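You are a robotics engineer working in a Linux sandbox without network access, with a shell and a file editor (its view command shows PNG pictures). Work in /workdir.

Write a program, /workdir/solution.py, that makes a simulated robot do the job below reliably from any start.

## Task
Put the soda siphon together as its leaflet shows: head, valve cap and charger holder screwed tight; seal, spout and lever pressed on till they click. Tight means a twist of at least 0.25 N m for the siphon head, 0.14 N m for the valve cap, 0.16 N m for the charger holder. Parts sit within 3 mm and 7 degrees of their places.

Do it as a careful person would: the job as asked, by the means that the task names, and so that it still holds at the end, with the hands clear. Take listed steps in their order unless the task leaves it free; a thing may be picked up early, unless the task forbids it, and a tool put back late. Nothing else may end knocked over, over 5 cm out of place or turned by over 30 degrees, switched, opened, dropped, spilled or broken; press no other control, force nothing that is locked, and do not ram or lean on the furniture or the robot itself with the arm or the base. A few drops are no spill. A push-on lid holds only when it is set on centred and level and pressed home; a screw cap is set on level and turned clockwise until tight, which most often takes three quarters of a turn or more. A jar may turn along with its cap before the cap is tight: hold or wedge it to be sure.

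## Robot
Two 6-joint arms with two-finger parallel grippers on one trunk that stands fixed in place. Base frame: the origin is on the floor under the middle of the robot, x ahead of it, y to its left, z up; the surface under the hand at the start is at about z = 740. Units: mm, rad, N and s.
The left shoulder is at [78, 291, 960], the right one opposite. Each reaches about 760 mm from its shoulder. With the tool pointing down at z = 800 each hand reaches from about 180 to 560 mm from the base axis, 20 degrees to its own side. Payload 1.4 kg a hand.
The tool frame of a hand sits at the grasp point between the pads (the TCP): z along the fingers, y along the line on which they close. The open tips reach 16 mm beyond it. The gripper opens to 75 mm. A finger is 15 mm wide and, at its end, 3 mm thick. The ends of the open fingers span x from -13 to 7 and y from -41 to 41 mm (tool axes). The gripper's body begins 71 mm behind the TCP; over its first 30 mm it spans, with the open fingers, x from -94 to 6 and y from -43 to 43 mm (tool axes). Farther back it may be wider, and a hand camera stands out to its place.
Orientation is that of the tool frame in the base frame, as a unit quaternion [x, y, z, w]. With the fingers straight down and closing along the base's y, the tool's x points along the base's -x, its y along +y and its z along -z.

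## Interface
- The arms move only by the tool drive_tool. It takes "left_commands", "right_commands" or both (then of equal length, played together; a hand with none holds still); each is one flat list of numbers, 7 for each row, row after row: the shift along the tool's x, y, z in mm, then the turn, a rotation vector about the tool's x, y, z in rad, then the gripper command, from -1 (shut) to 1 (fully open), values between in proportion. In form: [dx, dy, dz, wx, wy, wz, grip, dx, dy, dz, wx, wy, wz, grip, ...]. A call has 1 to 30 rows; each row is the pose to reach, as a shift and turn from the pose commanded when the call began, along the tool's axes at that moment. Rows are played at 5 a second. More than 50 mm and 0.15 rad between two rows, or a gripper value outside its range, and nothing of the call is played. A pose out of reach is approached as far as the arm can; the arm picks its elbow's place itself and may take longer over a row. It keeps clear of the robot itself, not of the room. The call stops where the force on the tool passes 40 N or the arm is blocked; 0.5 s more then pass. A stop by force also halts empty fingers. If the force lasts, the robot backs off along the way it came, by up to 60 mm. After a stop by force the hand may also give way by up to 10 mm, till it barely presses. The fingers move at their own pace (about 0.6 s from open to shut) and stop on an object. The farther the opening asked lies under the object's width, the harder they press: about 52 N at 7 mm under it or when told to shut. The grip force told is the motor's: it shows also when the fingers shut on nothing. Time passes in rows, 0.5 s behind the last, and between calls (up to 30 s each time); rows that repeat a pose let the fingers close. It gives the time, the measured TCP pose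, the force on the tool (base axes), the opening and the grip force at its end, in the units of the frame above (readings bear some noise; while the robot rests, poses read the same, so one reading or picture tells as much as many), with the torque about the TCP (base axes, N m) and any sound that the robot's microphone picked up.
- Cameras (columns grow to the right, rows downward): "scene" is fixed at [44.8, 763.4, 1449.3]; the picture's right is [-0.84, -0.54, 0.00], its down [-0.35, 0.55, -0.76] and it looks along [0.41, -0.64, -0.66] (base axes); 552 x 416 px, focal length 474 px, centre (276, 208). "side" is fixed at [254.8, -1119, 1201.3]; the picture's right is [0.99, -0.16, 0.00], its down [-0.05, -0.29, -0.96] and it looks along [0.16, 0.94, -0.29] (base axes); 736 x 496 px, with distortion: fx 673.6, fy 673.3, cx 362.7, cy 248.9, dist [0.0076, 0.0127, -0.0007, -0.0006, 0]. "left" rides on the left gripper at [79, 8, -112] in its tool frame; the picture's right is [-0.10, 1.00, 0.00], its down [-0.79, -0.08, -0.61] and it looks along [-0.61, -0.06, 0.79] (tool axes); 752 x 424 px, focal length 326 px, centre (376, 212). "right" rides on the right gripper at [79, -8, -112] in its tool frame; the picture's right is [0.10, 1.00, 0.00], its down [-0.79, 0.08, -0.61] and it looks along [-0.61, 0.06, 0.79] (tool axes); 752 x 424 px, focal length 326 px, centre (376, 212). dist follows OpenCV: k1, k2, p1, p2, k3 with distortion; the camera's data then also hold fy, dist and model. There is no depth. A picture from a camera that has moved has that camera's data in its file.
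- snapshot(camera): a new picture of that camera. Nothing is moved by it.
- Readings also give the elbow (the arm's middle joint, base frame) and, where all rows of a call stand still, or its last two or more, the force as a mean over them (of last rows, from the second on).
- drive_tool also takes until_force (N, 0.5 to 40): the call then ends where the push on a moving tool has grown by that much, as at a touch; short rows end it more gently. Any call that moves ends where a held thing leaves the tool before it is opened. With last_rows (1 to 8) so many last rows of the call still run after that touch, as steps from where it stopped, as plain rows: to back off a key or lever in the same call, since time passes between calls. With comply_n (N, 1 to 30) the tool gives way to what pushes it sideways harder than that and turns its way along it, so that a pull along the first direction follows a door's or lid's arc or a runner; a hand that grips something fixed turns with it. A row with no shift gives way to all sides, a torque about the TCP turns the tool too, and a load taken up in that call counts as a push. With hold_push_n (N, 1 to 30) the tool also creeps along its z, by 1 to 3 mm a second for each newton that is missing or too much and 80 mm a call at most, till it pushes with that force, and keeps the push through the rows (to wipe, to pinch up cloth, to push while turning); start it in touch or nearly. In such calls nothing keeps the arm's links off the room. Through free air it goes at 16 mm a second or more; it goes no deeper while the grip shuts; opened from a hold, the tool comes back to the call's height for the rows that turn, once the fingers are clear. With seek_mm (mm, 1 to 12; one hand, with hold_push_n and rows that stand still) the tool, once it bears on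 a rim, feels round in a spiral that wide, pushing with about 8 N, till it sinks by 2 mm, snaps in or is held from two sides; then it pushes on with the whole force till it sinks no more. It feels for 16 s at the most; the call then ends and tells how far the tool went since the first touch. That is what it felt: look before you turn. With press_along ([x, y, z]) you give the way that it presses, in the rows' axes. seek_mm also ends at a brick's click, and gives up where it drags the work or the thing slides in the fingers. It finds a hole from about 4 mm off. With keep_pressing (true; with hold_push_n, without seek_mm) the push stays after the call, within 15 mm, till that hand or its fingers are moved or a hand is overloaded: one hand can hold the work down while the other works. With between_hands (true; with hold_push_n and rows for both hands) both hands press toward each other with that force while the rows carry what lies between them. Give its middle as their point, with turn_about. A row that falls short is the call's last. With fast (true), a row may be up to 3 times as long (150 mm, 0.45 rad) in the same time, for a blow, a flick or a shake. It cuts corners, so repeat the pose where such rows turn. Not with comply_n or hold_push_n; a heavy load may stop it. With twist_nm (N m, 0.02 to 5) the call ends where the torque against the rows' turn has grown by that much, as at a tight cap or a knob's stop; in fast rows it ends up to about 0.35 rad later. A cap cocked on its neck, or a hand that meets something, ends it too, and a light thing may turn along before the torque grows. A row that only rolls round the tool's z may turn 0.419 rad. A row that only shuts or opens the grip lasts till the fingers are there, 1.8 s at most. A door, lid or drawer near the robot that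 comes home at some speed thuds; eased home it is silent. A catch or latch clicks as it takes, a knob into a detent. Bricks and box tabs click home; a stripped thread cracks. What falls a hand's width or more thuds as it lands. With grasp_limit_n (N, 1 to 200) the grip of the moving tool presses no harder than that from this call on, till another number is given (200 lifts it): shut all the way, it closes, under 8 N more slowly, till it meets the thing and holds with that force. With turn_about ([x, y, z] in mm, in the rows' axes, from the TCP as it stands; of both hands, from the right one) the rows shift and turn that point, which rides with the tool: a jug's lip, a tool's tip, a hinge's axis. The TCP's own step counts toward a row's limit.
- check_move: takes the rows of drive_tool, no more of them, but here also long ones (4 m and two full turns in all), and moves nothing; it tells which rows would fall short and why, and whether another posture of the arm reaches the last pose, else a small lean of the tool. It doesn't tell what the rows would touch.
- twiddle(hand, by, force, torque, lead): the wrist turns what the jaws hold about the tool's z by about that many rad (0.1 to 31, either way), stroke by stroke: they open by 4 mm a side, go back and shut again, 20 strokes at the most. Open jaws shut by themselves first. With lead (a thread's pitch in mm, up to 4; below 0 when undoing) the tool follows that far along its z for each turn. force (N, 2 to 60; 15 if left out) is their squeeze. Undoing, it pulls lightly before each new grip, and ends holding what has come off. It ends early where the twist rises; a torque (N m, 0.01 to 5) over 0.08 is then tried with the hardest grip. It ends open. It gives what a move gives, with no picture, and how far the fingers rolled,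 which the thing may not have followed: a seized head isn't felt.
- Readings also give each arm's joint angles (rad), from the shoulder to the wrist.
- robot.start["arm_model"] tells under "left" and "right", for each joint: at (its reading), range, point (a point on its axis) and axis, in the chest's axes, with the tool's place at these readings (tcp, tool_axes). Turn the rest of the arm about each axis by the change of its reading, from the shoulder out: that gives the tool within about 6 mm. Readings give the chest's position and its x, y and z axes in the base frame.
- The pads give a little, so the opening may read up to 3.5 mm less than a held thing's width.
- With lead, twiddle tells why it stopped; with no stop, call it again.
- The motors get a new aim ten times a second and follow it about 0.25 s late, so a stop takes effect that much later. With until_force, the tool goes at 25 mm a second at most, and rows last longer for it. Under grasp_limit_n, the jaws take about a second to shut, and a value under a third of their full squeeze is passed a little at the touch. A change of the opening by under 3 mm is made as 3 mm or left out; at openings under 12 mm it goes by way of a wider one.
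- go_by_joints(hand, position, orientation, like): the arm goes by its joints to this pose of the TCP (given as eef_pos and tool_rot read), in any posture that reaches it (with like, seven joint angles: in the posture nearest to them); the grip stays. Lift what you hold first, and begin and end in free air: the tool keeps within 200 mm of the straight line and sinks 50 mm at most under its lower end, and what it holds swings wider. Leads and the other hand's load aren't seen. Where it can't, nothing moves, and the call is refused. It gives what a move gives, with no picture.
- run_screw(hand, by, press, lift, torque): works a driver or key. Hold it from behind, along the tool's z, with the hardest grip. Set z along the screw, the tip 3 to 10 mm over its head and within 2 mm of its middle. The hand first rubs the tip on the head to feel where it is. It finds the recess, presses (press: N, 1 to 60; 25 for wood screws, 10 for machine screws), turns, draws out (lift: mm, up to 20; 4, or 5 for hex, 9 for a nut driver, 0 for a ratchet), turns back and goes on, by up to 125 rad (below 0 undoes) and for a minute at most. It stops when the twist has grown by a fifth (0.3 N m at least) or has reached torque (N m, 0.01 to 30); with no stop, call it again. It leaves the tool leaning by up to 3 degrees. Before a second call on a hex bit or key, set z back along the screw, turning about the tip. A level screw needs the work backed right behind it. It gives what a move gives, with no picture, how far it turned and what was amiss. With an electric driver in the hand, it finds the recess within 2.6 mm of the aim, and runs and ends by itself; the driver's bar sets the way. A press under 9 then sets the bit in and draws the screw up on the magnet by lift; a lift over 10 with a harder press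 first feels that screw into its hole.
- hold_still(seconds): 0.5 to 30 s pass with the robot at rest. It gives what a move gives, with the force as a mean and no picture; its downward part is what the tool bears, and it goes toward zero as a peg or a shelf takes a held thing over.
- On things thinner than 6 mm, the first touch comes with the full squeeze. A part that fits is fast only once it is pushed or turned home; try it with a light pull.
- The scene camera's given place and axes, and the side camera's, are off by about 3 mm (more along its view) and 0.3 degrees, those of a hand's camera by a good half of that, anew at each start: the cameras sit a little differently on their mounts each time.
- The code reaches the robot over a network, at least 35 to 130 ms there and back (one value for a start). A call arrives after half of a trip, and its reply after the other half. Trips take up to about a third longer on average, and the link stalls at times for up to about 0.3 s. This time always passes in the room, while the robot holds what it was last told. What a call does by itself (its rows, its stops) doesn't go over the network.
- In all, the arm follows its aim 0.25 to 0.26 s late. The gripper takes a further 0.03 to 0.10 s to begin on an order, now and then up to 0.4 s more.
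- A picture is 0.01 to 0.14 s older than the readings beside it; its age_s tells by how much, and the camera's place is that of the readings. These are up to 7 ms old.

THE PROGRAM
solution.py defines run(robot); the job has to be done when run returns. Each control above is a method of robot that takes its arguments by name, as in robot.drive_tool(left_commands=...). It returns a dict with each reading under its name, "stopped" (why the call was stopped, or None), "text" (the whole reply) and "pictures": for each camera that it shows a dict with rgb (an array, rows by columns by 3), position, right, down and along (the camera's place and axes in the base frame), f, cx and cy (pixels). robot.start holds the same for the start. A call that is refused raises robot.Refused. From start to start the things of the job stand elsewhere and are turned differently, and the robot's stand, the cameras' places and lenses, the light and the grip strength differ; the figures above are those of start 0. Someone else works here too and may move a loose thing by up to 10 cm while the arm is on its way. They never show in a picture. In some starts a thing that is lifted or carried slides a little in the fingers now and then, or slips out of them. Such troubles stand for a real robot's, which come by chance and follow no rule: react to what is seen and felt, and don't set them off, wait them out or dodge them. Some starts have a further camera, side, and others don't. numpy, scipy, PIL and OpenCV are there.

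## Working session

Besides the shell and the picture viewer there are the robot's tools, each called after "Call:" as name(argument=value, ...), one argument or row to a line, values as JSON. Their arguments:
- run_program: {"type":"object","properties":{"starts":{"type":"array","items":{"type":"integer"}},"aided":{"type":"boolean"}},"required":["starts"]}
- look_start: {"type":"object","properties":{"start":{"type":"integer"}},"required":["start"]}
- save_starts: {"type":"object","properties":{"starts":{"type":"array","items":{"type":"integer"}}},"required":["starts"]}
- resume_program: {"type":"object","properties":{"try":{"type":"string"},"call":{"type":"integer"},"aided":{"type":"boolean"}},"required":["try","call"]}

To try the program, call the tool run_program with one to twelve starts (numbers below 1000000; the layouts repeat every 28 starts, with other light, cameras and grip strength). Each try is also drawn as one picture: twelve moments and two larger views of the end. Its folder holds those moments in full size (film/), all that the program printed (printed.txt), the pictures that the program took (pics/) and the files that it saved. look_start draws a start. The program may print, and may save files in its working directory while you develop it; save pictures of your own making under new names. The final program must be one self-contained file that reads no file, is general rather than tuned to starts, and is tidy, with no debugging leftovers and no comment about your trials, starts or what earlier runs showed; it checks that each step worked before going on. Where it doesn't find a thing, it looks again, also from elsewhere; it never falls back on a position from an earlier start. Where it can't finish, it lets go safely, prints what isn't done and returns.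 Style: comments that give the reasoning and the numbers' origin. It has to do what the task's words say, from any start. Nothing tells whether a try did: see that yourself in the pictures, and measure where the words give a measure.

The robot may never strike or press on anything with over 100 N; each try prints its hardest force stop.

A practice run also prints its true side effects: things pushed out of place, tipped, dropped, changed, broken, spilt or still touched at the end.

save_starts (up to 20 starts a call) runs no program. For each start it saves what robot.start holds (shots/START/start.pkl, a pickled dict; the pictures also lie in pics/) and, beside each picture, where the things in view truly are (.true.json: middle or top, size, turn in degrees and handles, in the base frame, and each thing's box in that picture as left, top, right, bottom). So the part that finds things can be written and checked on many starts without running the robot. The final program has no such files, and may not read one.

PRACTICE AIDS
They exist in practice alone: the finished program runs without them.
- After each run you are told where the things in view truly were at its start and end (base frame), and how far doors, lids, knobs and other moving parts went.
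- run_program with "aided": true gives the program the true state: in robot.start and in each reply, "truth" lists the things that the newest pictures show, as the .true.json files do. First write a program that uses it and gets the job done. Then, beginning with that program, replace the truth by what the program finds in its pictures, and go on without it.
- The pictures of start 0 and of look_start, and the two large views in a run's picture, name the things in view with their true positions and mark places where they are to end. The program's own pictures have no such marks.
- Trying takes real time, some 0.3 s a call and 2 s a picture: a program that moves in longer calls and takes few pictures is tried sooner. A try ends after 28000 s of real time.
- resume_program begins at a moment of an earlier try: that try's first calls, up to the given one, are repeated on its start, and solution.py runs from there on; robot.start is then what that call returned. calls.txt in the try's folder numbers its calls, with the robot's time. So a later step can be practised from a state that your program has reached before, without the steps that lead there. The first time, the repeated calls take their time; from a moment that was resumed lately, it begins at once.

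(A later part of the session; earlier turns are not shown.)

```bash
cd /workdir; cat src/e_pictures.py
```

```text
# ---------------------------------------------------------------------------
# Pictures: colours, and fitting a shape's edges to them
# ---------------------------------------------------------------------------

# Ranges of hue (degrees), saturation and brightness, with the table taken as white of brightness 1.
# They hold some 90 % of each colour's pixels in ten lightings. Metal and white have no colour to go by.
COLOURS = {
    BLUE: ((208, 232), (0.38, 1), (0.2, 9)), RED: ((-10, 12), (0.45, 1), (0.35, 9)),
    ORANGE: ((14, 34), (0.48, 1), (0.38, 9)), BRASS: ((30, 70), (0.35, 1), (0.15, 1.25)),
    YELLOW: ((38, 62), (0.38, 1), (0.45, 9)), WOOD: ((26, 46), (0.28, 0.7), (0.4, 9)),
    GREEN: ((120, 178), (0.22, 1), (0.12, 9)), BLACK: ((-60, 300), (0, 0.35), (0, 0.58)),
    SLATE: ((180, 240), (0.07, 0.4), (0.3, 1.15)),
}


def sample(image, uv):
    uv = uv.astype(np.float32)
    return cv2.remap(image, uv[..., 0], uv[..., 1], cv2.INTER_LINEAR, borderMode=cv2.BORDER_REPLICATE)


class Picture:
    def __init__(self, data, T):
        self.rgb, self.T = data["rgb"], T
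        self.focus, self.centre = data["f"], np.array([data["cx"], data["cy"]]) - 0.5
        self.size = np.array(self.rgb.shape[1::-1])
        self.smooth = cv2.GaussianBlur(self.rgb.astype(np.float32), (0, 0), 0.6)
        # Edge strength (saturating) times the cosine and sine of twice the edge's direction: summed along
        # an outline it is high for the right edges and averages out in clutter. Hue counts more than brightness.
        grey = self.smooth.mean(axis=2, keepdims=True)
        mixed = grey + 2 * (self.smooth - grey)
        du, dv = cv2.Sobel(mixed, cv2.CV_32F, 1, 0) / 8, cv2.Sobel(mixed, cv2.CV_32F, 0, 1) / 8
        uu, vv, uv = (du * du).mean(axis=2), (dv * dv).mean(axis=2), (du * dv).mean(axis=2)
        weak = (0.025 * (cv2.blur(grey, (7, 7)) + 30)) ** 2
        self.directions = cv2.GaussianBlur(np.dstack([uu - vv, 2 * uv]) / (uu + vv + weak)[..., None], (0, 0), 0.8)
        self.steep = uu + vv > weak
        self.colours, self.vivid, self.pale, self.bare = {}, None, None, None

    def balance(self, white):
        """Sorts the pixels by colour, given that of the table."""
        hsv = cv2.cvtColor(self.smooth / np.float32(white), cv2.COLOR_RGB2HSV)
        hsv[..., 0] = (hsv[..., 0] + 60) % 360 - 60
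        # In a shadow wider than any part, brightness counts against that of the shaded table.
        hsv[..., 2] /= np.clip(cv2.morphologyEx(hsv[..., 2], cv2.MORPH_CLOSE, np.ones((91, 91))), 0.15, 1)
        for colour, ranges in COLOURS.items():
            self.colours[colour] = cv2.inRange(hsv, *np.array(ranges, float).T.copy()) // 255
        self.vivid = hsv[..., 1] > 0.5
        self.pale = (hsv[..., 1] < 0.22) & (hsv[..., 2] > 0.4)
        self.bare = self.pale & ~self.steep

    @property
    def eye(self):
        return self.T[:3, 3]

    def project(self, points):
        seen = (points - self.eye) @ self.T[:3, :3]
        return self.centre + self.focus * seen[..., :2] / np.maximum(seen[..., 2:], 1)

    def rays(self, uv):
        return unit(np.c_[(uv - self.centre) / self.focus, np.ones(len(uv))]) @ self.T[:3, :3].T

    def inside(self, uv, margin=3):
        return ((uv > margin) & (uv < self.size - 1 - margin)).all(axis=-1)

    def on_plane(self, uv, height):
        """Where pixels meet a level plane; far away if they look above it."""
        rays = self.rays(uv)
        return self.eye + rays * (height - self.eye[2]) / np.minimum(rays[:, 2:], -1e-3)

    def motion(self, T, points):
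        """How the pixels of a body's points move with a twist in its frame: points x 2 x 6."""
        to_eye = inv(self.T) @ T
        seen = apply(to_eye, points)
        along = (np.eye(3)[:2] - (seen[:, :2] / seen[:, 2:])[..., None] * UP) @ to_eye[:3, :3]
        along *= self.focus / seen[:, 2:, None]
        return np.concatenate([along, np.cross(points[:, None], along)], axis=2)

    def find_edges(self, uv, normals, reach):
        """For each point the way along its normal to the likeliest edge within reach, and a weight."""
        steps = np.arange(-reach - 1, reach + 1.01, 0.5)
        line = uv[:, None] + steps[:, None] * normals[:, None]
        profile = sum(sample(self.smooth, line + k * normals[:, None, ::-1] * (-1, 1)) for k in (-1, 0, 1)) / 3
        change = profile[:, 2:] - profile[:, :-2]
        strength = np.sqrt(change.mean(axis=2) ** 2 + 4 * change.var(axis=2)) / (profile.mean(axis=(1, 2))[:, None] + 30)
        before, at, after, steps = strength[:, :-2], strength[:, 1:-1], strength[:, 2:], steps[2:-2]
        score = np.sqrt(at) * np.exp(-(steps / reach) ** 2) * ((at > before) & (at >= after))
        best = np.arange(len(uv)), score.argmax(axis=1)
        way = steps[best[1]] + 0.25 * (before - after)[best] / np.minimum((before - 2 * at + after)[best], -1e-6)
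        weight = np.clip((at[best] - 0.012) / 0.04, 0, 1) * (score[best] > 0)
        return np.where(weight > 0, way, 0), weight


class Outline:
    """The edges of a body that a picture should show, with the body's colour to either side of each."""

    def __init__(self, picture, shape, T, others):
        pixel = max(np.linalg.norm(apply(T, shape.middle) - picture.eye), 60) / picture.focus
        points, tangents = shape.edges(T, picture.eye, 2.5 * pixel)
        world = apply(T, points)
        uv = picture.project(world)
        ahead = picture.project(world + 0.1 * tangents @ T[:3, :3].T) - uv
        normals = unit(ahead[:, ::-1] * (-1, 1) + 1e-12)
        keep = picture.inside(uv) & (np.linalg.norm(ahead, axis=1) > 0.02 / pixel)
        points, uv, normals, far = points[keep], uv[keep], normals[keep], np.linalg.norm(world[keep] - picture.eye, axis=1)
        rays = picture.rays(np.vstack([uv, uv - 1.5 * normals, uv + 1.5 * normals, uv - 4 * normals, uv + 4 * normals]))
        depth, colour = (a.reshape(3, -1) for a in shape.cast(T, picture.eye, rays[:3 * len(uv)]))
        behind, _ = cast(others, picture.eye, rays)
        behind = behind.reshape(5, -1)
        own = depth[0] > far - 0.3
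        # Where two solids meet flush there is no edge, and the gripper's creases aren't modelled.
        with np.errstate(invalid="ignore"):
            flush = (colour[1] == colour[2]) & ((np.abs(depth[1] + depth[2] - 2 * far) < 0.4 * pixel) | (colour[1] == ROBOT))
        own &= ~flush & (colour[1:].max(axis=0) > 0)
        keep = own & (behind.min(axis=0) > far - 1.5)
        if (colour == WHITE).any():  # white on a burnt-out table has no edge to show
            keep &= sum(sample(picture.smooth, (uv + k * normals)[None])[0].max(axis=1) < 247 for k in (-2, 2)) > 0
        self.shown = keep.sum() / max(own.sum(), 1) * len(uv) / max(len(world), 1)
        self.points, self.uv, self.normals = points[keep], uv[keep], normals[keep]
        self.sides = (colour[1:] * (depth[1:] < behind[1:3])).T[keep]
        self.outward = (self.sides[:, 0] > 0) * 1.0 - (self.sides[:, 1] > 0)
        self.weight = np.where(self.sides[:, 0] == self.sides[:, 1], 0.5, 1.0)

    def __len__(self):
        return len(self.points)


def agreement(picture, outline, uv, reach):
    """Edge and colour agreement (each up to 1) of an outline at these pixels, for all shifts within reach."""
    def summed(image, at, weights):
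        at = np.round(at).astype(int)
        low, span = at.min(axis=0), 2 * reach + 1
        patch = cv2.warpAffine(image, np.c_[np.eye(2), reach - low], tuple((np.ptp(at, axis=0) + span).tolist()),
                               flags=cv2.INTER_NEAREST).astype(np.float32)
        u, v = (at - low).T
        windows = np.lib.stride_tricks.sliding_window_view(patch, (span, span), axis=(0, 1))[v, u]
        return np.tensordot(weights.astype(np.float32), windows, weights.ndim)

    (nu, nv), share = outline.normals.T, outline.weight / outline.weight.sum()
    edges = summed(picture.directions, uv, np.c_[nu * nu - nv * nv, 2 * nu * nv] * share[:, None])
    colours = np.zeros_like(edges)
    beside = uv[:, None] + outline.normals[:, None] * np.array([-1.5, 1.5])[:, None]
    for colour in set(outline.sides.ravel()) & set(picture.colours):
        within = outline.sides == colour
        without = ~within & within[:, ::-1]
        weights = (within - without * within.sum() / max(without.sum(), 1)) / np.count_nonzero(outline.sides)
        colours += summed(picture.colours[colour], (beside + without[..., None] * (beside - uv[:, None]))[within | without],
                          weights[within | without])
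    return edges, colours


class Fit:
    """The pose near T at which a shape best matches a picture, given the spread of its twist against the camera."""

    def __init__(self, picture, shape, T, spread, others):
        self.picture, self.shape, self.start, self.others = picture, shape, T, others
        values, vectors = np.linalg.eigh(spread)
        self.root = vectors * np.sqrt(np.maximum(values, 1e-12))
        self.T, self.off, self.edges, self.colour = T, np.zeros(6), 0.0, 0.0
        self.tinted = all(solid.colour in COLOURS for solid in shape.solids)
        self.outline = Outline(picture, shape, T, others)
        if len(self.outline) >= 8:
            self.search()
            self.refine()

    def at(self, off):
        """The pose for an offset told in sigmas."""
        return moved(self.start, self.root @ off)

    def search(self):
        """Tries all likely shifts in the picture, for a few of the likely turns and sizes."""
        motion = self.picture.motion(self.start, self.outline.points) @ self.root
        slide = motion.mean(axis=0)
        _, sizes, ways = np.linalg.svd(slide)
        reach = int(min(3 * sizes[0] + 1, 70))
        _, bends, modes = np.linalg.svd((motion @ ways[2:].T).reshape(-1, 4) / math.sqrt(len(motion)), full_matrices=False)
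        counts = np.minimum((bends[:2] * 1.2).astype(int), (6, 2))
        to_off = slide.T @ np.linalg.inv(slide @ slide.T + 0.1 * np.eye(2))
        offs = np.dstack(np.mgrid[-reach:reach + 1, -reach:reach + 1][::-1]) @ to_off.T
        best = -np.inf
        for steps in np.ndindex(*(2 * counts + 1)):
            bend = (steps - counts) / (counts + 0.5) * 2.7 @ modes[:2] @ ways[2:]
            uv = self.picture.project(apply(self.at(bend), self.outline.points))
            score = sum(agreement(self.picture, self.outline, uv, reach)) - 0.012 * ((offs + bend) ** 2).sum(axis=2)
            if score.max() > best:
                best, self.off = score.max(), bend + offs[np.unravel_index(score.argmax(), score.shape)]

    def refine(self):
        """Robust least squares on the edges nearby. Leaves the measurement as information and pull."""
        picture, nuisance = self.picture, np.zeros(3)
        for step, reach in enumerate((3.5, 3, 2.5, 2, 1.5, 1.5)):
            self.T = self.at(self.off)
            if step in (0, 3):
                self.outline = outline = Outline(picture, self.shape, self.T, self.others)
                if len(outline) < 8:
                    return
            # Blur and light widen an outline by some 0.25 px and shift it by some 0.1 px, all its points alike.
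            extra = np.c_[0.25 * outline.outward, 0.1 * outline.normals]
            uv = picture.project(apply(self.T, outline.points)) + outline.normals * (extra @ nuisance)[:, None]
            way, found = picture.find_edges(uv, outline.normals, reach)
            # Neighbouring points err alike, so an outline counts as 40 points of 0.3 px at the most.
            weight = outline.weight * found / (1 + (2.5 * way / reach) ** 2) ** 2 * min(1, 40 / len(uv)) / 0.3 ** 2
            J = np.c_[(picture.motion(self.T, outline.points) * outline.normals[..., None]).sum(axis=1), extra]
            A = J.T @ (J * weight[:, None])
            b = J.T @ (weight * way) + A @ np.r_[self.root @ self.off, nuisance]
            out = A[:6, 6:] @ np.linalg.inv(A[6:, 6:] + np.eye(3))
            self.information, self.pull = A[:6, :6] - out @ A[6:, :6], b[:6] - out @ b[6:]
            self.off = np.linalg.solve(self.root.T @ self.information @ self.root + np.eye(6), self.root.T @ self.pull)
            nuisance = np.linalg.solve(A[6:, 6:] + np.eye(3), b[6:] - A[6:, :6] @ self.root @ self.off)
        self.T = self.at(self.off)
        self.edges = np.average(found * (np.abs(way) < 0.9), weights=outline.weight)
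        self.colour = float(agreement(picture, outline, uv, 0)[1][0, 0])

    def apart(self):
        """The share of bare table just outside the outline."""
        outline = self.outline
        around = (outline.uv + 4 * outline.normals * outline.outward[:, None])[outline.outward != 0]
        around = around[np.isinf(self.shape.cast(self.T, self.picture.eye, self.picture.rays(around))[0])]
        u, v = np.clip(around, 0, self.picture.size - 1).astype(int).T
        return self.picture.bare[v, u].sum() / max(len(u), 1)
```

```bash
cd /workdir; cat src/f_sight.py
```

```text
# ---------------------------------------------------------------------------
# Finding things on the table and following them
# ---------------------------------------------------------------------------

# The colour that leads to each thing (None: any small patch of edges). Things are sought in this order,
# the unmistakable ones first, so that they are accounted for when the plain ones are sought.
CUES = {"head": GREEN, "collar": BLUE, "gasket": RED, "block": WOOD, "riser": YELLOW, "holder": GREEN,
        "bottle": None, "seal": ORANGE, "cap": BLACK, "lever": BLACK, "piston": BRASS, "sleeve": None,
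        "charger": SLATE, "spout": None, "spring": None}
PLAIN = {"bottle", "sleeve", "charger", "spout", "spring"}
CELL = 10
PLACES = np.mgrid[150:801:CELL, -600:601:CELL].transpose(1, 2, 0)  # a grid over the table


def level_frame(name, T):
    """The base's axes at a thing's middle."""
    return pose(apply(T, SHAPES[name].middle))


def resting_spread(name, T, mm, degrees):
    """The spread of a thing that may have slid and turned on the table."""
    flat = abs(T[2, 2]) > 0.99
    A = adjoint(inv(T) @ level_frame(name, T))
    return A @ np.diag(sigmas((mm, mm, 0.05 if flat else 0.25), (*[0.05 if flat else 0.5] * 2, degrees)) ** 2) @ A.T


class Sight(Belief):
    def __init__(self):
        super().__init__()
        self.opening = dict.fromkeys(SIDE, OPEN)
        self.whites = {hand: [] for hand in SIDE}
        self.strayed = set(CUES)  # things that haven't been found yet, or weren't where they should be
        self.support = {}  # how well the pictures bore out each find
        # For each of the places: how far it is from the table's edge, and whether nothing unknown lies on it.
        self.inland, self.vacant = np.full(PLACES.shape[:2], 99, np.float32), None

    def placed(self):
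        return [name for name in self.things() if self.root(name) not in self.strayed and name not in self.strayed]

    def bodies(self, *but):
        return ([(SHAPES[name], self.pose(name)) for name in self.placed() if name not in but]
                + [body for hand in SIDE if hand not in but for body in gripper(hand, self.pose(hand), self.opening[hand])])

    def state(self):
        return {hand: (self.read[hand], self.q[hand], self.opening[hand]) for hand in SIDE}

    def restore(self, state):
        for hand, (T, q, self.opening[hand]) in state.items():
            self.note(hand, T, q)

    def develop(self, hand, data):
        """A picture with the state of the arms it was taken in."""
        picture = Picture(data, self.pose(hand + " eye"))
        picture.hand, picture.state = hand, self.state()
        uv = np.mgrid[4:picture.size[0]:12, 4:picture.size[1]:12].reshape(2, -1).T
        # The table is the bright, nearly grey surface within reach.
        rgb, far = picture.smooth[uv[:, 1], uv[:, 0]], np.linalg.norm(picture.on_plane(uv, TABLE)[:, :2], axis=1)
        grey = rgb[(far < 720) & (rgb.min(axis=1) > 0.7 * rgb.max(axis=1)) & (rgb.max(axis=1) > 100)]
        if len(grey) > 150 or not self.whites[hand]:
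            self.whites[hand].append(np.median(grey if len(grey) else rgb, axis=0))
        picture.balance(np.median(self.whites[hand], axis=0))
        return picture

    def recall(self, picture):
        """Goes back to the moment of a picture; gives the name of its camera."""
        self.restore(picture.state)
        picture.T = self.pose(picture.hand + " eye")
        return picture.hand + " eye"

    def see_fingers(self, picture):
        """Learns how the camera sits on its hand."""
        for side in (-1, 1):
            eye, hand = self.recall(picture), picture.hand
            T = self.pose(hand) @ shift(y=side * self.opening[hand] / 2)
            H = self.relative(hand, eye, T)
            fit = Fit(picture, FINGERTIPS[side], T, H @ self.P @ H.T, [])
            if fit.edges > 0.6:
                self.learn(H, fit.information / 4, fit.pull / 4)

    def unsettle(self, name, share=1.0):
        """Admits that a thing may have moved a little: slid or swung between the pads, or slid on the table."""
        root = self.root(name)
        if root in SIDE:
            self.loosen(name, share * sigmas((1, 0.1, 1), (0.3, 2, 0.3)), self.pose(root) @ shift(z=10))
        else:
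            self.loosen(root, share * sigmas((1, 1, 0), (0, 0, 1)), level_frame(root, self.pose(root)))

    def match(self, picture, name, slack=0.0):
        """Fits a thing to a picture, with so many mm more doubt than is known of."""
        T, H = self.pose(name), self.relative(name, self.recall(picture))
        A = adjoint(pose(SHAPES[name].middle))
        spread = H @ self.P @ H.T + A @ np.diag(sigmas(slack, slack / 3) ** 2) @ A.T
        fit = Fit(picture, SHAPES[name], T, spread, self.bodies(name))
        fit.good = (fit.edges > 0.5 and fit.outline.shown > 0.25 and fit.off @ fit.off < 30
                    and (fit.colour > 0.2 or not fit.tinted or name in PLAIN))
        return fit, H

    def see(self, picture, wanted, others=True):
        """Learns from the things in a picture. Tells of each in view whether it was where it should be.

        Plain things are easily mistaken, so they count only if they are wanted; those get a wider search too.
        """
        seen = {}
        for name in [name for name in CUES if name in self.placed() and (name in wanted or (others and name not in PLAIN))]:
            fit, H = self.match(picture, name)
            if name in wanted and fit.edges < 0.75 and fit.outline.shown > 0.35:
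                wide, _ = self.match(picture, name, 4.0)
                if wide.good and wide.edges > fit.edges + 0.1:
                    self.loosen(picture.hand, sigmas(3, 0.5))
                    self.unsettle(name, 3)
                    fit, H = self.match(picture, name)
            if fit.good and (name in wanted or fit.outline.shown > 0.5):
                self.learn(H, fit.information, fit.pull)
                seen[name] = True
            elif fit.outline.shown > 0.6 and len(fit.outline) >= 16:
                seen[name] = False
        return seen

    def unexplained(self, picture, mask, name, margin=0):
        """A mask at half size, less what lies out of reach, on other things or within a margin of them."""
        v, u = np.nonzero(mask[::2, ::2])
        x, y, _ = picture.on_plane(2 * np.c_[u, v], TABLE + 10).T
        # A tall thing at the end of the arms' reach hides the table some way beyond.
        u, v = (a[(x > 130) & (np.hypot(x - 60, np.abs(y) - 300) < 830) & (np.abs(y) < 720)] for a in (u, v))
        free = np.isinf(cast(self.bodies(name), picture.eye, picture.rays(2 * np.c_[u, v]))[0])
        masks = np.zeros((2, *mask[::2, ::2].shape), np.uint8)
        masks[free.astype(int), v, u] = 1
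        return masks[1] & ~cv2.dilate(masks[0], np.ones((2 * margin + 1,) * 2))

    def patches(self, picture, name):
        """The places of patches of a thing's colour and size on bare table, each with how far off it may be."""
        shape, cue, leads = SHAPES[name], CUES[name], []
        if name == "bottle":  # it mirrors the room, but is large enough to be tried everywhere
            places = PLACES[8::5, ::5].reshape(-1, 2)
            return [(at, 15) for at in places[picture.inside(picture.project(np.insert(places, 2, TABLE + 90, axis=1)))]]
        mask = self.unexplained(picture, picture.colours[cue] if cue else picture.steep, name)
        _, _, boxes, middles = cv2.connectedComponentsWithStats(cv2.dilate(mask, np.ones((2, 2), np.uint8)))
        for (left, top, width, height, area), uv in zip(boxes[1:], 2 * middles[1:] - 1):
            around = picture.bare[max(2 * top - 8, 0):2 * (top + height) + 6, max(2 * left - 8, 0):2 * (left + width) + 6]
            rim = np.r_[around[0], around[-1], around[:, 0], around[:, -1]].mean()
            at = picture.on_plane(uv[None], TABLE + min(shape.middle[2], 15))[0]
            across = 2 * math.hypot(width, height) * np.linalg.norm(at - picture.eye) / picture.focus
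            if area >= 7 and rim > 0.3 and 0.6 * shape.radius < across < 4.5 * shape.radius + 10:
                leads.append((at[:2], 0.35 * shape.radius + 2))
        return leads

    def on_table(self, points, margin):
        return sample(self.inland, ((points[None, :, :2] - PLACES[0, 0]) / CELL)[..., ::-1])[0] > margin

    def clutter(self, picture, name):
        """Like patches, but the 15 places on the table that have the most edges which nothing accounts for."""
        sharp = picture.steep & (cv2.morphologyEx(picture.smooth[..., 1], cv2.MORPH_GRADIENT, np.ones((3, 3))) > 12)
        v, u = np.nonzero(self.unexplained(picture, sharp, name, 3))
        size = np.clip(SHAPES[name].radius, 15, 40)
        points = picture.on_plane(2 * np.c_[np.r_[u, 0], np.r_[v, 0]], TABLE + 5)
        cells, counts = np.unique(np.round(points[self.on_table(points, 15), :2] / size), axis=0, return_counts=True)
        return [(size * at, 0.45 * size) for at in cells[np.argsort(-counts)[:min(np.sum(counts > 4), 15)]]]

    def guesses(self, picture, name, leads):
        """The poses of a thing that one picture suggests."""
        self.recall(picture)
        shape, others = SHAPES[name], self.bodies(name)
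        starts = [(9, self.pose(name), 5)] if self.parent.get(name, name) is None else []  # it may not have moved
        for (at, doubt), tilt in itertools.product(leads(picture, name), RESTS[name]):
            tried = []
            for degrees in [0] if name in ROUND and tilt % 180 == 0 else range(0, 360, 10 if shape.radius > 60 else 20):
                T = resting(name, tilt, *at, degrees)
                outline = Outline(picture, shape, T, others if shape.radius > 90 else [])
                if len(outline) >= 8 and outline.shown > 0.4:
                    reach = int(2 * doubt * picture.focus / np.linalg.norm(T[:3, 3] - picture.eye))
                    tried.append((sum(agreement(picture, outline, outline.uv, min(reach, 70))).max(), T, doubt))
            starts += sorted(tried, key=lambda entry: -entry[0])[:2 if tilt == RESTS[name][0] else 1]
        fits = [Fit(picture, shape, T, resting_spread(name, T, doubt, 7), others)
                for score, T, doubt in sorted(starts, key=lambda entry: -entry[0])[:20] if score > 0.2]
        fits = [fit for fit in fits if fit.outline.shown > 0.4]
        return [fit.T for fit in sorted(fits, key=lambda fit: -self.evidence(name, fit))[:2] if self.evidence(name, fit) > 0]

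    def evidence(self, name, fit):
        """How much a fit speaks for (above zero) or against a thing being there.

        A true fit finds 65 to 95 % of its edges, one on print or on another thing 50 to 65 %. It also has its
        colour and bare table beside it, though less surely: black and metal shine, and things stand close.
        """
        if len(fit.outline) < 8:
            return 0.0
        crowded = 0 if name == "bottle" else max(0.55 - fit.apart(), 0)
        tint = np.interp(fit.colour, (0, 0.25, 0.45, 1), (-0.4, -0.1, 0, 0.2)) if fit.tinted else 0
        return max(fit.edges - 0.55 - crowded / 2 + tint, -0.25) * fit.outline.shown

    def find(self, pictures, names=CUES, near=None):
        """Seeks strayed things in some pictures, or just near a spot in them, and keeps each one's best guess."""
        now = self.state()
        for name in [name for name in names if name in self.strayed and name not in self.parent.values()]:
            self.support[name], found, first = self.likeliest(name, pictures, near)
            if found is not None:
                self.add(name, None, found, resting_spread(name, found, 12, 4))
                self.strayed.remove(name)
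                for picture in sorted(pictures, key=lambda picture: picture is not first):
                    self.see(picture, [name], False)
        self.restore(now)

    def likeliest(self, name, pictures, near):
        """The evidence for the best guess at a thing's pose, that guess or None, and the picture it came from."""
        best, found, first = 0.1, None, None
        taken = cKDTree(np.vstack([apply(T, shape.skin) for shape, T in self.bodies()]))
        for leads, source in itertools.product((self.patches, self.clutter), pictures):
            if best > (1 if leads == self.patches else 0.4):
                break
            for T in self.guesses(source, name, leads):
                middle = apply(T, SHAPES[name].middle)
                if ((found is not None and np.abs(gap(T, found) / sigmas(3, 5)).max() < 1)
                        or (near is not None and math.dist(near[:2], middle[:2]) > 140)
                        or taken.query(middle)[0] < 8 or not self.on_table(middle[None], 0)):
                    continue
                spread, total = resting_spread(name, T, 3, 3) + self.spread(self.recall(source), None, T), 0
                for picture in pictures:
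                    doubt = spread + self.spread(self.recall(picture), None, T)
                    total += self.evidence(name, Fit(picture, SHAPES[name], T, doubt, self.bodies()))
                # A part is nearly always in its usual rest.
                total *= 1 if abs(T[2, 2] - math.cos(math.radians(RESTS[name][0]))) < 0.3 else 0.75
                if total > best:
                    best, found, first = total, T, source
        return best, found, first

    def find_siphon(self, pictures):
        """Finds the bottle with the parts on it up to 10 cm from its last place, turned any way: roughly, then closely."""
        now, last, found = self.state(), self.pose("bottle"), []
        parts = [name for name in self.things() if self.root(name) == "bottle"]
        siphon = Assembly([(SHAPES[name], inv(last) @ self.pose(name)) for name in parts])
        for T in [last, *(pose(aside) @ last for aside in 75 * spins(60)[:, :3, 0])]:
            for step, doubt in ((45, 25), (15, 6)):
                fits = np.array([[Fit(picture, siphon, start, self.spread(self.recall(picture), None, start)
                                      + resting_spread("bottle", start, doubt, 6), self.bodies()) for picture in pictures]
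                                 for start in T @ spins(step if "head" in parts else 360)])
                scores = np.array([[fit.edges * fit.colour * fit.outline.shown for fit in row] for row in fits])
                best = scores.sum(axis=1).argmax()
                T = fits[best, scores[best].argmax()].T
                T = resting("bottle", 0, *T[:2, 3], heading(T[:3, 0]))
            found.append((scores[best].max(), T))
            if found[-1][0] > 0.25:
                break
        score, T = max(found, key=lambda entry: entry[0])
        if score > 0.15:
            self.add("bottle", None, T, resting_spread("bottle", T, 5, 4))
            self.strayed.remove("bottle")
            for picture in pictures:
                self.see(picture, {"bottle", "head"} & set(parts))
        self.restore(now)

    def find_swing(self, name, pictures):
        """Finds which way a part points that is loose on its pin. A mere fit would be content with its socket."""
        start, swings, scores = self.local[name], np.arange(-48, 49, 6), []
        self.loosen(name, sigmas(0.1, (1.5, 1.5, 3)))
        for degrees in swings:
            self.local[name] = start @ turn("z", degrees)
            fits = [self.match(picture, name)[0] for picture in pictures]
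            scores.append(sum((fit.edges - 0.55) * len(fit.outline) for fit in fits) - abs(degrees) / 8)
        self.local[name] = start @ turn("z", swings[np.argmax(scores)])

    def find_leaflet(self, pictures):
        """Stands the leaflet where the pictures agree best on the print that it bears."""
        now, inks, best = self.state(), [], -np.inf
        for picture in pictures:
            self.recall(picture)
            uv = np.mgrid[0:picture.size[1]:4, 0:picture.size[0]:4][::-1]
            depth, _ = cast(self.bodies("leaflet"), picture.eye, picture.rays(uv.reshape(2, -1).T))
            hidden = cv2.dilate(np.uint8(np.isfinite(depth)).reshape(uv.shape[1:]), np.ones((5, 5)))
            hidden[[0, -1]] = hidden[:, [0, -1]] = 1  # what lies outside a picture has no vote
            fine, broad = (cv2.GaussianBlur(picture.smooth[..., 1], (0, 0), blur)[::4, ::4] for blur in (3, 8))
            inks.append(np.clip(20 * (broad - fine) / (broad + 30), -1, 1) * (hidden == 0))
        self.restore(now)
        # Each slanting plane is tried as a long strip, in which the sheet is the best run of 28 columns.
        up, along = np.mgrid[0:1:20j, -720:721:15]
        for degrees, far in itertools.product(range(-60, 61, 2), range(450, 900, 8)):
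            points = apply(turn("z", degrees), np.dstack([far + 134 * up, along, TABLE + 265 * up]))
            ink = np.array([sample(image, picture.project(points) / 4) for picture, image in zip(pictures, inks)])
            pairs = (ink.sum(axis=0) ** 2 - (ink ** 2).sum(axis=0)) / np.maximum(np.count_nonzero(ink, axis=0), 1)
            votes = np.convolve(pairs.sum(axis=0), np.ones(28), "same") * (np.abs(points[0, :, 1]) < 500)
            if votes.max() > best:
                best, T = votes.max(), turn("z", degrees) @ shift(far, along[0, votes.argmax()] - 7, TABLE)
        self.add("leaflet", None, T, np.zeros((6, 6)))

    def find_table(self, pictures):
        """Takes the table for the hull of the largest pale patch. The floor is red, but for its thin joints."""
        now, votes = self.state(), np.zeros(PLACES.shape[:2])
        for picture in pictures:
            self.recall(picture)
            uv = picture.project(np.insert(PLACES, 2, TABLE, axis=2))
            free = np.isinf(cast(self.bodies(), picture.eye, picture.rays(uv.reshape(-1, 2)))[0]).reshape(votes.shape)
            votes += (free & picture.inside(uv)) * (sample(picture.pale.astype(np.float32), uv) - 0.5)
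        self.restore(now)
        pale, other = (cv2.morphologyEx(np.uint8(mask), cv2.MORPH_OPEN, np.ones((3, 3))) for mask in (votes > 0, votes < 0))
        _, labels, sizes, _ = cv2.connectedComponentsWithStats(pale)
        hull = cv2.convexHull(cv2.findNonZero(np.uint8(labels == 1 + sizes[1:, -1].argmax())))
        table = cv2.fillConvexPoly(np.zeros_like(pale), hull, 1)
        self.inland, self.vacant = CELL * (cv2.distanceTransform(table, cv2.DIST_L2, 5) - 0.5), table > other
```

```bash
cd /workdir; cat src/g_motion.py
```

```text
# ---------------------------------------------------------------------------
# Keeping clear of things, and moving
# ---------------------------------------------------------------------------

class Trouble(Exception):
    """A step didn't go as it should. The caller makes things safe and tries again."""


BALL = unit(Shape(box(ROBOT, (-1, 1), (-1, 1), (-1, 1)), step=0.6).skin)
LEVERS = np.array([750, 700, 500, 300, 230, 150])  # the most that a point of the hand moves per rad of each joint
NEAR, FAR = 14.0, 50.0  # clearance beyond this doesn't matter to a hand at work, and to one on its way


@functools.cache
def hand_points(hand, opening, coarse):
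    """Points over a hand and the margin that each needs: none at the fingertips, 6 mm from the palm back."""
    points = np.vstack([apply(T, shape.skin) for shape, T in gripper(hand, pose(), opening)])
    tips = points[:, 2] > -25
    points = np.vstack([thinned(points[tips], 6 if coarse else 2.5), thinned(points[~tips], 14 if coarse else 10)])
    return points, np.interp(points[:, 2], (-70, -15), (6, 0))


class Room:
    """All that one arm and its load have to keep clear of, as a cloud of points."""

    def __init__(self, sight, hand, *but):
        self.sight, self.hand, other = sight, hand, OTHER[hand]
        names = [name for name in sight.things() if name not in but]
        clouds = {name: apply(sight.pose(name), SHAPES[name].skin) for name in names}
        load = [clouds.pop(name) for name in names if sight.root(name) == hand]
        self.load = thinned(apply(inv(sight.pose(hand)), np.vstack(load)), 5) if load else np.zeros((0, 3))
        if other not in but:
            clouds[other] = np.vstack([apply(sight.pose(other), hand_points(other, round(sight.opening[other]), False)[0])]
                                      + [middle + radius * BALL for middle, radius in zip(*limbs(other, sight.q[other]))])
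        self.tree = cKDTree(np.vstack([TRUNK.skin, *clouds.values()]))

    def clearance(self, T, q, opening, travelling=False):
        """The least distance to anything. The table and the load count only for a travelling arm."""
        (points, margins), (middles, radii) = hand_points(self.hand, round(opening), travelling), limbs(self.hand, q)
        if travelling:
            points, margins = np.vstack([points, self.load]), np.r_[margins, np.zeros(len(self.load))]
        points = apply(T, points)
        above = min(points[:, 2].min(), (middles[:, 2] - radii).min()) - self.sight.floor
        far = FAR if travelling else NEAR
        return min((self.tree.query(points, distance_upper_bound=far + 6)[0] - margins).min(), far,
                   (self.tree.query(middles)[0] - radii).min(), above / 2 if travelling else far * (above > 0.7))

    def clearance_at(self, q):
        T = self.sight.corrected(self.hand, chain(self.hand, q)[0], error_terms(self.hand, q))
        return self.clearance(T, q, self.sight.opening[self.hand], True)

    def route(self, start, end):
        """Joint angles to pass through on a short way that keeps 20 mm clear, less only near its ends."""
        ends = [(q, self.clearance_at(q) - 1.5) for q in (start, end)]

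        def slack(q):
            return self.clearance_at(q) - min(20, *[spare + 0.05 * np.abs(q - at) @ LEVERS for at, spare in ends])

        def passable(a, b):
            way, length = 0, np.abs(b - a) @ LEVERS + 1e-6
            while way < length:
                spare = slack(a + (b - a) * way / length)
                if spare < 0:
                    return False
                way += spare + 8
            return True

        nodes, known, chance = [start, end], {}, self.sight.chance
        for q, up, back in itertools.product((start, end), (0, 60, 140), (0, 70)):
            nodes.append(joints(self.hand, shift(z=up) @ chain(self.hand, q)[0] @ shift(z=-back)))
        for _ in range(8):
            nodes[2:] = [q for q in np.clip(nodes[2:], JOINT_LOW + 0.06, JOINT_HIGH - 0.06)
                         if q[2] > FOREARM_BEND + 0.15 and chain(self.hand, q)[0][0, 3] > 170 and slack(q) > 0]
            cost = np.linalg.norm((np.array(nodes)[:, None] - nodes) * LEVERS, axis=2) + 80
            while True:
                total, before = dijkstra(cost, indices=1, return_predecessors=True)
                if np.isinf(total[0]):
                    break
                path = [0]
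                while path[-1] != 1:
                    path.append(before[path[-1]])
                for i, j in zip(path, path[1:]):
                    key = frozenset((nodes[i].tobytes(), nodes[j].tobytes()))
                    if key not in known:
                        known[key] = passable(nodes[i], nodes[j])
                    if not known[key]:
                        cost[i, j] = cost[j, i] = np.inf
                        break
                else:
                    return [nodes[i] for i in path]
            nodes += [start + (end - start) * chance.random() + chance.normal(0, 0.4, 6) for _ in range(20)]
        raise Trouble(f"there is no clear way for the {self.hand} arm")


class Arms(Sight):
    """Moves the hands to where they are truly wanted, as far as the arms' errors are known."""

    def __init__(self, robot):
        super().__init__()
        self.robot, self.grip, self.chance = robot, dict.fromkeys(SIDE, OPEN), np.random.default_rng(0)
        self.force = {hand: np.zeros(3) for hand in SIDE}  # what each hand is made to push with
        self.floor = TABLE + 185  # till the table has been seen, the bottle may stand anywhere
        self.clicked = False
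        self.take(robot.start)

    def take(self, reply):
        self.last = reply
        self.clicked |= any(sound in reply.get("heard", "") for sound in ("snap", "click"))
        for hand in SIDE:
            T = pose(reply[hand + "_eef_pos"], Rotation.from_quat(reply[hand + "_tool_rot"]).as_matrix())
            self.note(hand, T, np.delete(reply[hand + "_joint angles"], 2))
            self.opening[hand] = reply[hand + "_gripper_width"]
        return reply

    def snap(self, hand):
        return self.develop(hand, self.robot.snapshot(camera=hand)["pictures"][hand])

    def play(self, hand, readings, force=None, **options):
        """Sends the tool through poses as it reads them, and changes its push to a force on the way.

        The poses count from the present reading, so a sag or a push stays.
        """
        forces = np.linspace(self.force[hand], self.force[hand] if force is None else force, len(readings) + 1)
        sent, *goals = [leading(hand, T, push) for T, push in zip([self.read[hand], *readings], forces)]
        grip = 2 * self.grip[hand] / OPEN - 1
        rows = [float(value) for T in inv(sent) @ goals for value in (*T[:3, 3], *rotvec(T), grip)]
        reply = self.take(self.robot.drive_tool(**{hand + "_commands": rows}, **options))
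        # After a stop the robot commands the pose that it reads, which ends any push.
        self.force[hand] = forces[-1] * (not reply["stopped"])
        return reply

    def bear(self, hand, force):
        """Pushes with a force on what the hand touches or holds."""
        return self.play(hand, [self.read[hand]] * (2 + int(np.linalg.norm(force - self.force[hand]) / 3)), force)

    def follow(self, hand, way, pace):
        """Follows a way (from 0..1 to a reading) at so many mm a row, easing in and out; nothing may stop it."""
        marks = [way(share) for share in np.linspace(0, 1, 9)]
        steps = np.array([gap(a, b) for a, b in zip(marks, marks[1:])]).reshape(-1, 2, 3)
        count = int(8 * (np.linalg.norm(steps, axis=2) / (pace, 0.0028 * pace)).max() * np.pi / 2) + 1
        shares = np.r_[(1 - np.cos(np.linspace(0, np.pi, count + 1)[1:])) / 2, 1]
        for part in np.array_split(shares, len(shares) // 24 + 1):
            if self.play(hand, [way(share) for share in part])["stopped"]:
                raise Trouble(f"the {hand} arm was stopped")
            # The soft wrist may be held back by centimetres without a stop, and has to be eased off then.
            short = gap(self.read[hand], way(part[-1]))[:3]
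            if np.linalg.norm(short) > 25:
                self.step(hand, -1.4 * short, 10)
                raise Trouble(f"the {hand} arm was held back")

    def slide(self, hand, goal, pace=20.0):
        """Moves the tool along a straight line."""
        start = self.pose(hand)
        if min(leeway(self.posture(hand, blend(start, goal, share))) for share in (0.5, 1)) < -0.03:
            raise Trouble(f"the {hand} arm can't reach where it should")
        self.follow(hand, lambda share: self.reading_for(hand, blend(start, goal, share)), pace)

    def withdraw(self, hand, far):
        """Draws the tool straight back, as much of the way as the arm can."""
        goals = self.pose(hand) @ np.array([shift(z=-back) for back in np.linspace(0, far, 8)])
        self.slide(hand, goals[np.cumprod(leeway(self.posture(hand, goals[1:])) > -0.015).sum()])

    def step(self, hand, way, pace=3.0, **options):
        """Shifts the tool from where it was last sent, without turning it."""
        count = min(int(np.linalg.norm(way) / pace) + 1, 28)
        shares = [*np.arange(1, count + 1) / count, 1]
        return self.play(hand, [pose(share * np.array(way)) @ self.read[hand] for share in shares], **options)

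    def spin(self, hand, middle, degrees, **options):
        """Turns the tool clockwise about an upright axis; tells how far it went."""
        start = self.pose(hand)
        self.play(hand, [self.reading_for(hand, pose(middle) @ turn("z", -a) @ pose(-middle) @ start)
                         for a in np.linspace(0, degrees, int(abs(degrees) / 6) + 2)[1:]], **options)
        return -math.degrees(gap(start, self.pose(hand))[5])

    def settle(self, hand, goal, point=(0, 0, 12), within=0.5):
        """Brings a point of the tool near its goal.

        Friction lets each move land some 0.4 mm off by chance, so only a share of each miss is made up for.
        """
        for _ in range(6):
            miss = apply(goal, point) - apply(self.pose(hand), point)
            if np.linalg.norm(miss * (1, 1, 0.6)) < within:
                break
            self.step(hand, miss * np.interp(np.linalg.norm(miss), (1, 3), (0.5, 0.9)))

    def travel(self, hand, goal):
        """Takes the tool to a goal by a way that is clear."""
        end = joints(hand, self.reading_for(hand, goal))
        if leeway(end) < -0.02:
            raise Trouble(f"the {hand} arm can't reach where it should")
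        path = Room(self, hand).route(joints(hand, self.read[hand]), end)
        for b in path[1:]:
            a = joints(hand, self.read[hand])
            self.follow(hand, lambda share: chain(hand, a + (b - a) * share)[0], 40.0)

    def fingers(self, hand, opening, **options):
        self.grip[hand] = min(opening, OPEN)
        self.play(hand, [self.read[hand]] * 3, **options)
```

```bash
cd /workdir; cat src/h_plans.py
```

```text
# ---------------------------------------------------------------------------
# Where each part goes, and how to hold it on the way
# ---------------------------------------------------------------------------

@dataclass
class Seat:
    parent: str
    T: np.ndarray  # the fitted part's pose on its parent
    entry: float  # how far above that it first meets anything
    rim: float = -99.0  # the height on the fitted part that fingers have to stay above
    loose: float = 0.0  # how far above its place it stands till it is screwed or pressed home


SEATS = {
    "collar": Seat("bottle", shift(z=158), 27),
    "sleeve": Seat("bottle", shift(z=129.1), 55.9, 55.9),
    "riser": Seat("bottle", shift(z=18.5), 169.5, 169.5),
    "gasket": Seat("bottle", shift(z=191.9), 6.5, -2),
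    "head": Seat("bottle", shift(z=171), 27, loose=9),
    "piston": Seat("head", shift(z=40), 22, 22),
    "spring": Seat("head", shift(z=47.5), 28.5, 14.5),
    "cap": Seat("head", shift(z=52), 12, loose=5),
    "spout": Seat("head", pose(SPOUT_PIN) @ shift(z=38.5) @ turn("z", 180), 11.5, -0.5, 3),
    "seal": Seat("head", pose(INLET) @ shift(z=39), 8.7, 7.7, 3),
    "charger": Seat("head", pose(INLET) @ shift(z=40), 9),
    "holder": Seat("head", pose(INLET) @ shift(z=39.3), 64, loose=6),
    "lever": Seat("head", pose(LEVER_PIN) @ shift(z=38.5) @ turn("z", -90), 11.5, -0.5, 3),
}


@dataclass
class Hold:
    """A place where a part can be gripped."""
    frame: np.ndarray  # on the part, midway between the pads; they close along its y
    width: float
    round: bool = True  # whether they may as well close along any other line square to its z
    cost: float = 0.0


HOLDS = {
    "bottle": [Hold(shift(z=175), 34.2)],
    "collar": [Hold(shift(z=6), 56), Hold(shift(z=9), 56, cost=0.5)],
    "sleeve": [Hold(shift(z=57.4), 34.8), Hold(shift(z=46), 24.6, cost=1)],
    "riser": [Hold(shift(z=171.3), 31.6), Hold(shift(z=148), 7.8, cost=1)],
    "gasket": [Hold(shift(z=5), 34), Hold(shift(z=7), 34, cost=0.5)],
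    "head": [Hold(shift(z=52), 22.4)],
    "piston": [Hold(shift(z=31), 4.8), Hold(shift(z=17), 4.8, cost=1)],
    "spring": [Hold(shift(z=9.5), 11.6)],
    "cap": [Hold(shift(z=9), 32)],
    "spout": [Hold(shift(z=10), 15.4)],
    "seal": [Hold(shift(z=10), 19)],
    "charger": [Hold(shift(z=46), 17.6)],
    "holder": [Hold(shift(z=48), 29.6)],
    "lever": [Hold(shift(z=38), 15.8), Hold(shift(z=20), 15.8), Hold(shift(62, 0, 40.6) @ turn("x", 90), 6.4, False, 1)],
}

PLAY = 7.0  # between each open finger and the part
BACK = 45.0  # the straight approach to a grasp
HOVER = 10.0  # above a part's entry, where the way through free air ends
SPINS = ROUND | {"head"}  # these may be set down turned any way about their own axis


@dataclass
class Grasp:
    hand: str
    T: np.ndarray  # the tool's pose on the part
    hold: Hold
    cost: float = 0.0

    @property
    def opening(self):
        return min(self.hold.width + 2 * PLAY, OPEN)


@dataclass
class Family:
    """Grasps between which a held part changes by no more than a spin that doesn't matter."""
    hold: Hold
    cost: float
    poses: np.ndarray


@functools.cache
def families(name):
    """All grasps in which the fingers meet a part only where they should."""
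    found, (heights, backs, thick) = [], np.array(FINGER_SECTIONS[::-1]).T
    for hold, lean, depth in itertools.product(HOLDS[name], range(-170, 181, 10), (9, 6, 3.5)):
        poses = (hold.frame @ spins(10 if hold.round else 180) @ turn("y", -lean) @ DOWN @ shift(-1, 0, depth - 16))
        tried = poses[:1] if name in ROUND else poses
        x, y, z = np.moveaxis((SHAPES[name].skin - tried[:, None, :3, 3]) @ tried[:, :3, :3], -1, 0)
        between = (x < 7) & (z < 17) & (x > np.interp(z, heights, backs) - 1)
        out = np.abs(y) - hold.width / 2
        bad = (between & (out > 0.5) & (out < PLAY + np.interp(z, heights, thick) + 3)) | ((z < -60) & (x < 15) & (x > -105))
        poses = poses[np.broadcast_to(~bad.any(axis=1), len(poses))]
        found += [Family(hold, hold.cost + (9 - depth) / 5, group)
                  for group in ([poses] if name in SPINS else poses[:, None]) if len(group)]
    return found


@functools.cache
def spins(step):
    return np.array([turn("z", degrees) for degrees in range(0, 360, step)])


def strain(q, margin=0.05):
    """The cost of postures so near a limit of the arm."""
    spare = leeway(q)
    return np.where(spare < margin, np.inf, 25 * np.maximum(0.35 - spare, 0) ** 2)


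def crowding(clearance, margin=2.5):
    return np.inf if clearance < margin else (NEAR - clearance) ** 2 / 60


def cheapest(costs, further, tries):
    """The least sum of a cost and a further one that is slow to reckon, and its index; None if all are infinite.

    It gives up after so many tries once something will do, else after five times as many.
    """
    best, chosen = np.inf, None
    for count, index in enumerate(np.argsort(costs)):
        if costs[index] >= best or count >= tries * (5 if chosen is None else 1):
            break
        cost = costs[index] + further(index)
        if cost < best:
            best, chosen = cost, index
    return best, chosen


def release_height(name, T, width):
    """How far above its seat a part has to be let go, so that the fingers stay off the rim."""
    points = apply(T, hand_points("left", round(width), False)[0])
    lowest = points[np.linalg.norm(points[:, :2], axis=1) < 22, 2].min(initial=999)
    return max(SEATS[name].rim + 1 - lowest, SEATS[name].loose)


class Station:
    """A pose in which a part is taken or left, with what that costs in each of some families of grasps.

    A subclass tells which poses the tool passes through there, and what else speaks against a grasp.
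    A plan keeps full margins; once the part is in hand, a small share of them has to do.
    """

    def __init__(self, planner, rooms, name, T, kinds, share=1.0):
        self.planner, self.rooms, self.name, self.T, self.kinds, self.known = planner, rooms, name, T, kinds, {}
        self.share = share
        self.starts = np.cumsum([0] + [len(family.poses) for family in kinds])
        self.poses = np.concatenate([family.poses for family in kinds])
        bias = self.bias() + np.repeat(planner.whim(len(kinds)), np.diff(self.starts))
        fine, self.costs = np.isfinite(bias), {hand: bias.copy() for hand in rooms}
        way = self.way(fine)
        for hand, costs in self.costs.items():
            costs[fine] += strain(planner.posture(hand, way), 0.07 * share - 0.02).max(axis=0, initial=0)
        self.rough = np.array([np.minimum.reduceat(costs, self.starts[:-1]) for costs in self.costs.values()])

    def least(self, extra=0.0):
        """The cost of the best grasp of all, given extra costs by hand and family."""
        hands, count = list(self.rooms), len(self.kinds)
        return cheapest((self.rough + extra + [family.cost for family in self.kinds]).ravel(), lambda index: (
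            self.best(hands[index // count], index % count)[0] - self.rough.flat[index]), 8)[0]

    def best(self, hand, kind):
        """The cost and the tool's pose on the part for the best of a family, the things around allowed for."""
        def further(index):
            clearance = NEAR
            for T in self.way([self.starts[kind] + index])[:, 0]:
                opening = min(self.kinds[kind].hold.width + 2 * self.play, OPEN)
                clearance = min(clearance, self.rooms[hand].clearance(T, self.planner.posture(hand, T), opening))
                if clearance < 2.5 * self.share:
                    break
            return crowding(clearance, 2.5 * self.share)

        if (hand, kind) not in self.known:
            cost, index = cheapest(self.costs[hand][self.starts[kind]:self.starts[kind + 1]], further, 4)
            self.known[hand, kind] = cost, None if index is None else self.kinds[kind].poses[index]
        return self.known[hand, kind]


class OnTable(Station):
    play = PLAY

    def bias(self):
        """Best are fingers that point down and close on a level line."""
        tools = self.T @ self.poses
        slant, down = np.abs(tools[:, 2, 1]), -tools[:, 2, 2]
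        tips = tools[:, 2] @ (6, 0, 16, 1)
        fine = (down > 0.25 * self.share) & (slant < 0.7 - 0.1 * self.share) & (tips > TABLE + 0.7 * self.share)
        return np.where(fine, 3 * slant + 2 * (1 - down), np.inf)

    def way(self, which):
        tools = self.T @ self.poses[which]
        return np.array([tools, tools @ shift(z=-BACK / 2), tools @ shift(z=-BACK), shift(z=25) @ tools])


class OnSeat(Station):
    play = 3.0

    def bias(self):
        self.low = np.repeat([release_height(self.name, family.poses[0], family.hold.width) for family in self.kinds],
                             np.diff(self.starts))
        return np.where(self.low <= SEATS[self.name].entry - 1 - 2 * self.share, self.low / 15, np.inf)

    def way(self, which):
        tools, entry = self.T @ self.poses[which], SEATS[self.name].entry
        low = tools.copy()
        low[:, 2, 3] += self.low[which] + 3
        return np.array([low, low @ shift(z=-15), low @ shift(z=-35), shift(z=entry / 2 + HOVER) @ tools,
                         shift(z=entry + HOVER) @ tools])


def rough_transfer(start, end):
    """Hands by families: the cost of taking a part from one station to another, the things around left aside."""
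    return start.rough + end.rough + [family.cost for family in start.kinds]


def transfer(start, end):
    """The best grasp that takes a part from one station to another, or None."""
    hands, count = list(start.rooms), len(start.kinds)

    def further(index):
        row, kind = divmod(index, count)
        there = end.best(hands[row], kind)[0] - end.rough[row, kind]
        return there if np.isinf(there) else there + start.best(hands[row], kind)[0] - start.rough[row, kind]

    cost, index = cheapest(rough_transfer(start, end).ravel(), further, 30)
    if index is not None:
        hand, kind = hands[index // count], index % count
        return Grasp(hand, start.best(hand, kind)[1], start.kinds[kind].hold, cost)


class Planner(Arms):
    def __init__(self, robot):
        super().__init__(robot)
        self.setbacks = 0

    def whim(self, count):
        """Costs by chance, which grow with each setback in a step, so that what failed isn't just repeated."""
        return 0.5 * max(self.setbacks - 1, 0) * self.chance.random(count)

    def seat(self, name):
        return self.pose(SEATS[name].parent) @ SEATS[name].T

    def height(self, name):
        """How far a part is above its seat."""
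        return (inv(self.seat(name)) @ self.pose(name))[2, 3]

    def rooms(self, *but):
        """What each arm has to keep clear of while the other is parked."""
        return {hand: Room(self, hand, OTHER[hand], *but) for hand in SIDE}

    def free_spots(self, name, radius):
        """Places on bare table with room for a thing, well apart, the best first."""
        inland = CELL * (cv2.distanceTransform(np.uint8(self.vacant), cv2.DIST_L2, 5) - 0.5)
        free = cKDTree(np.vstack([apply(self.pose(other), SHAPES[other].skin)[:, :2]
                                  for other in self.things() if self.root(other) != name])).query(PLACES)[0]
        costs = np.maximum(65 + radius - free, 0) ** 2 / 900
        costs += np.linalg.norm((PLACES - (320 if name == "bottle" else 390, 0)) * (1, 0.8), axis=2) / 40
        if name == "bottle":
            # Up at the head, the fingers can point down only within 385 mm of a shoulder.
            costs += np.maximum(np.linalg.norm(np.abs(PLACES) - shoulder("left")[:2], axis=2) - 370, 0) / 15
        costs[(np.minimum(free, inland) < radius + 15) | (PLACES[..., 0] < 250)] = np.inf
        while np.isfinite(costs).any():
            spot = PLACES.reshape(-1, 2)[costs.argmin()]
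            costs[np.linalg.norm(PLACES - spot, axis=2) < 90] = np.inf
            yield spot

    def plan(self, name, share=1.0):
        """The grasp in which to lift a part, and the station to set it down at first if no good grasp also fits it."""
        rooms, kinds = self.rooms(), families(name)
        here = OnTable(self, rooms, name, self.pose(name), kinds, share)
        seat = OnSeat(self, rooms, name, self.seat(name), kinds, share)
        direct = transfer(here, seat)
        if direct and direct.cost < 6:
            return direct, None
        rooms, radius = self.rooms(name), SHAPES[name].radius
        stops = [OnTable(self, rooms, name, resting(name, tilt, *spot, degrees), kinds)
                 for spot in itertools.islice(self.free_spots(name, radius), 5) for tilt in SETTLED[name]
                 for degrees in ([0] if name in SPINS and tilt % 180 == 0 else range(0, 360, 30))]

        def further(index):
            legs = transfer(here, stops[index]), transfer(stops[index], seat)
            return sum(leg.cost if leg else np.inf for leg in legs) - rough[index]

        rough = np.array([rough_transfer(here, stop).min() + rough_transfer(stop, seat).min() for stop in stops])
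        cost, index = cheapest(rough, further, 6)
        # Setting a part down on the way has to be worth it.
        if index is None or (direct and direct.cost < cost / 2 + 3):
            return direct, None
        return transfer(here, stops[index]), stops[index]

    def viewpoint(self, hand, spot, radius, across=None):
        """A pose from which a hand's camera sees a spot well, at a wide angle to another line of sight if given."""
        # A large thing is seen from farther off, and one on the table also from higher up, clear of its neighbours.
        low = spot[2] < TABLE + 60
        others, wide, steepness = self.bodies(hand), max(radius - 35, 0) / 3 + 6 * low, 55 if low else 35
        targets = spot + np.mgrid[-1:2, -1:2, -1:2].reshape(3, -1).T * (radius / 2, radius / 2, 5)
        # The spot is put in the upper half of the picture, which the fingers leave free.
        fars, holds = zip(*[(far, shift(z=-far) @ turn("z", roll) @ turn("x", -up) @ turn("y", aside)
                             @ inv(camera_mount(hand))) for far in np.array((150, 190, 240, 310)) + 9 * wide
                            for roll in range(0, 360, 30) for aside, up in ((0, 18), (-28, 14), (28, 14))])
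        poses, costs = [], []
        for around, down in itertools.product(range(0, 360, 15), (20, 35, 50, 65)):
            sight = turn("z", around) @ turn("y", 90 + down)
            rays = targets - (spot - 200 * sight[:3, 2])
            depth, _ = cast(others, spot - 200 * sight[:3, 2], unit(rays))
            cost = 5 * np.mean(depth < np.linalg.norm(rays, axis=1) - 2 * radius) + abs(down - steepness) / (30 if low else 60)
            if across is not None:
                cost += 3 * (unit(across[:2]) @ unit(sight[:2, 2])) ** 2
            poses.extend(pose(spot) @ sight @ holds)
            costs.extend(cost + np.array(fars) / 80)
        room, postures = Room(self, hand), self.posture(hand, np.array(poses))

        def further(index):
            clearance = room.clearance(poses[index], postures[index], OPEN, True) - wide
            return np.inf if clearance < 18 else max(35 - clearance, 0) / 20

        index = cheapest(costs + strain(postures) + self.whim(len(costs)), further, 200)[1]
        return None if index is None else poses[index]
```

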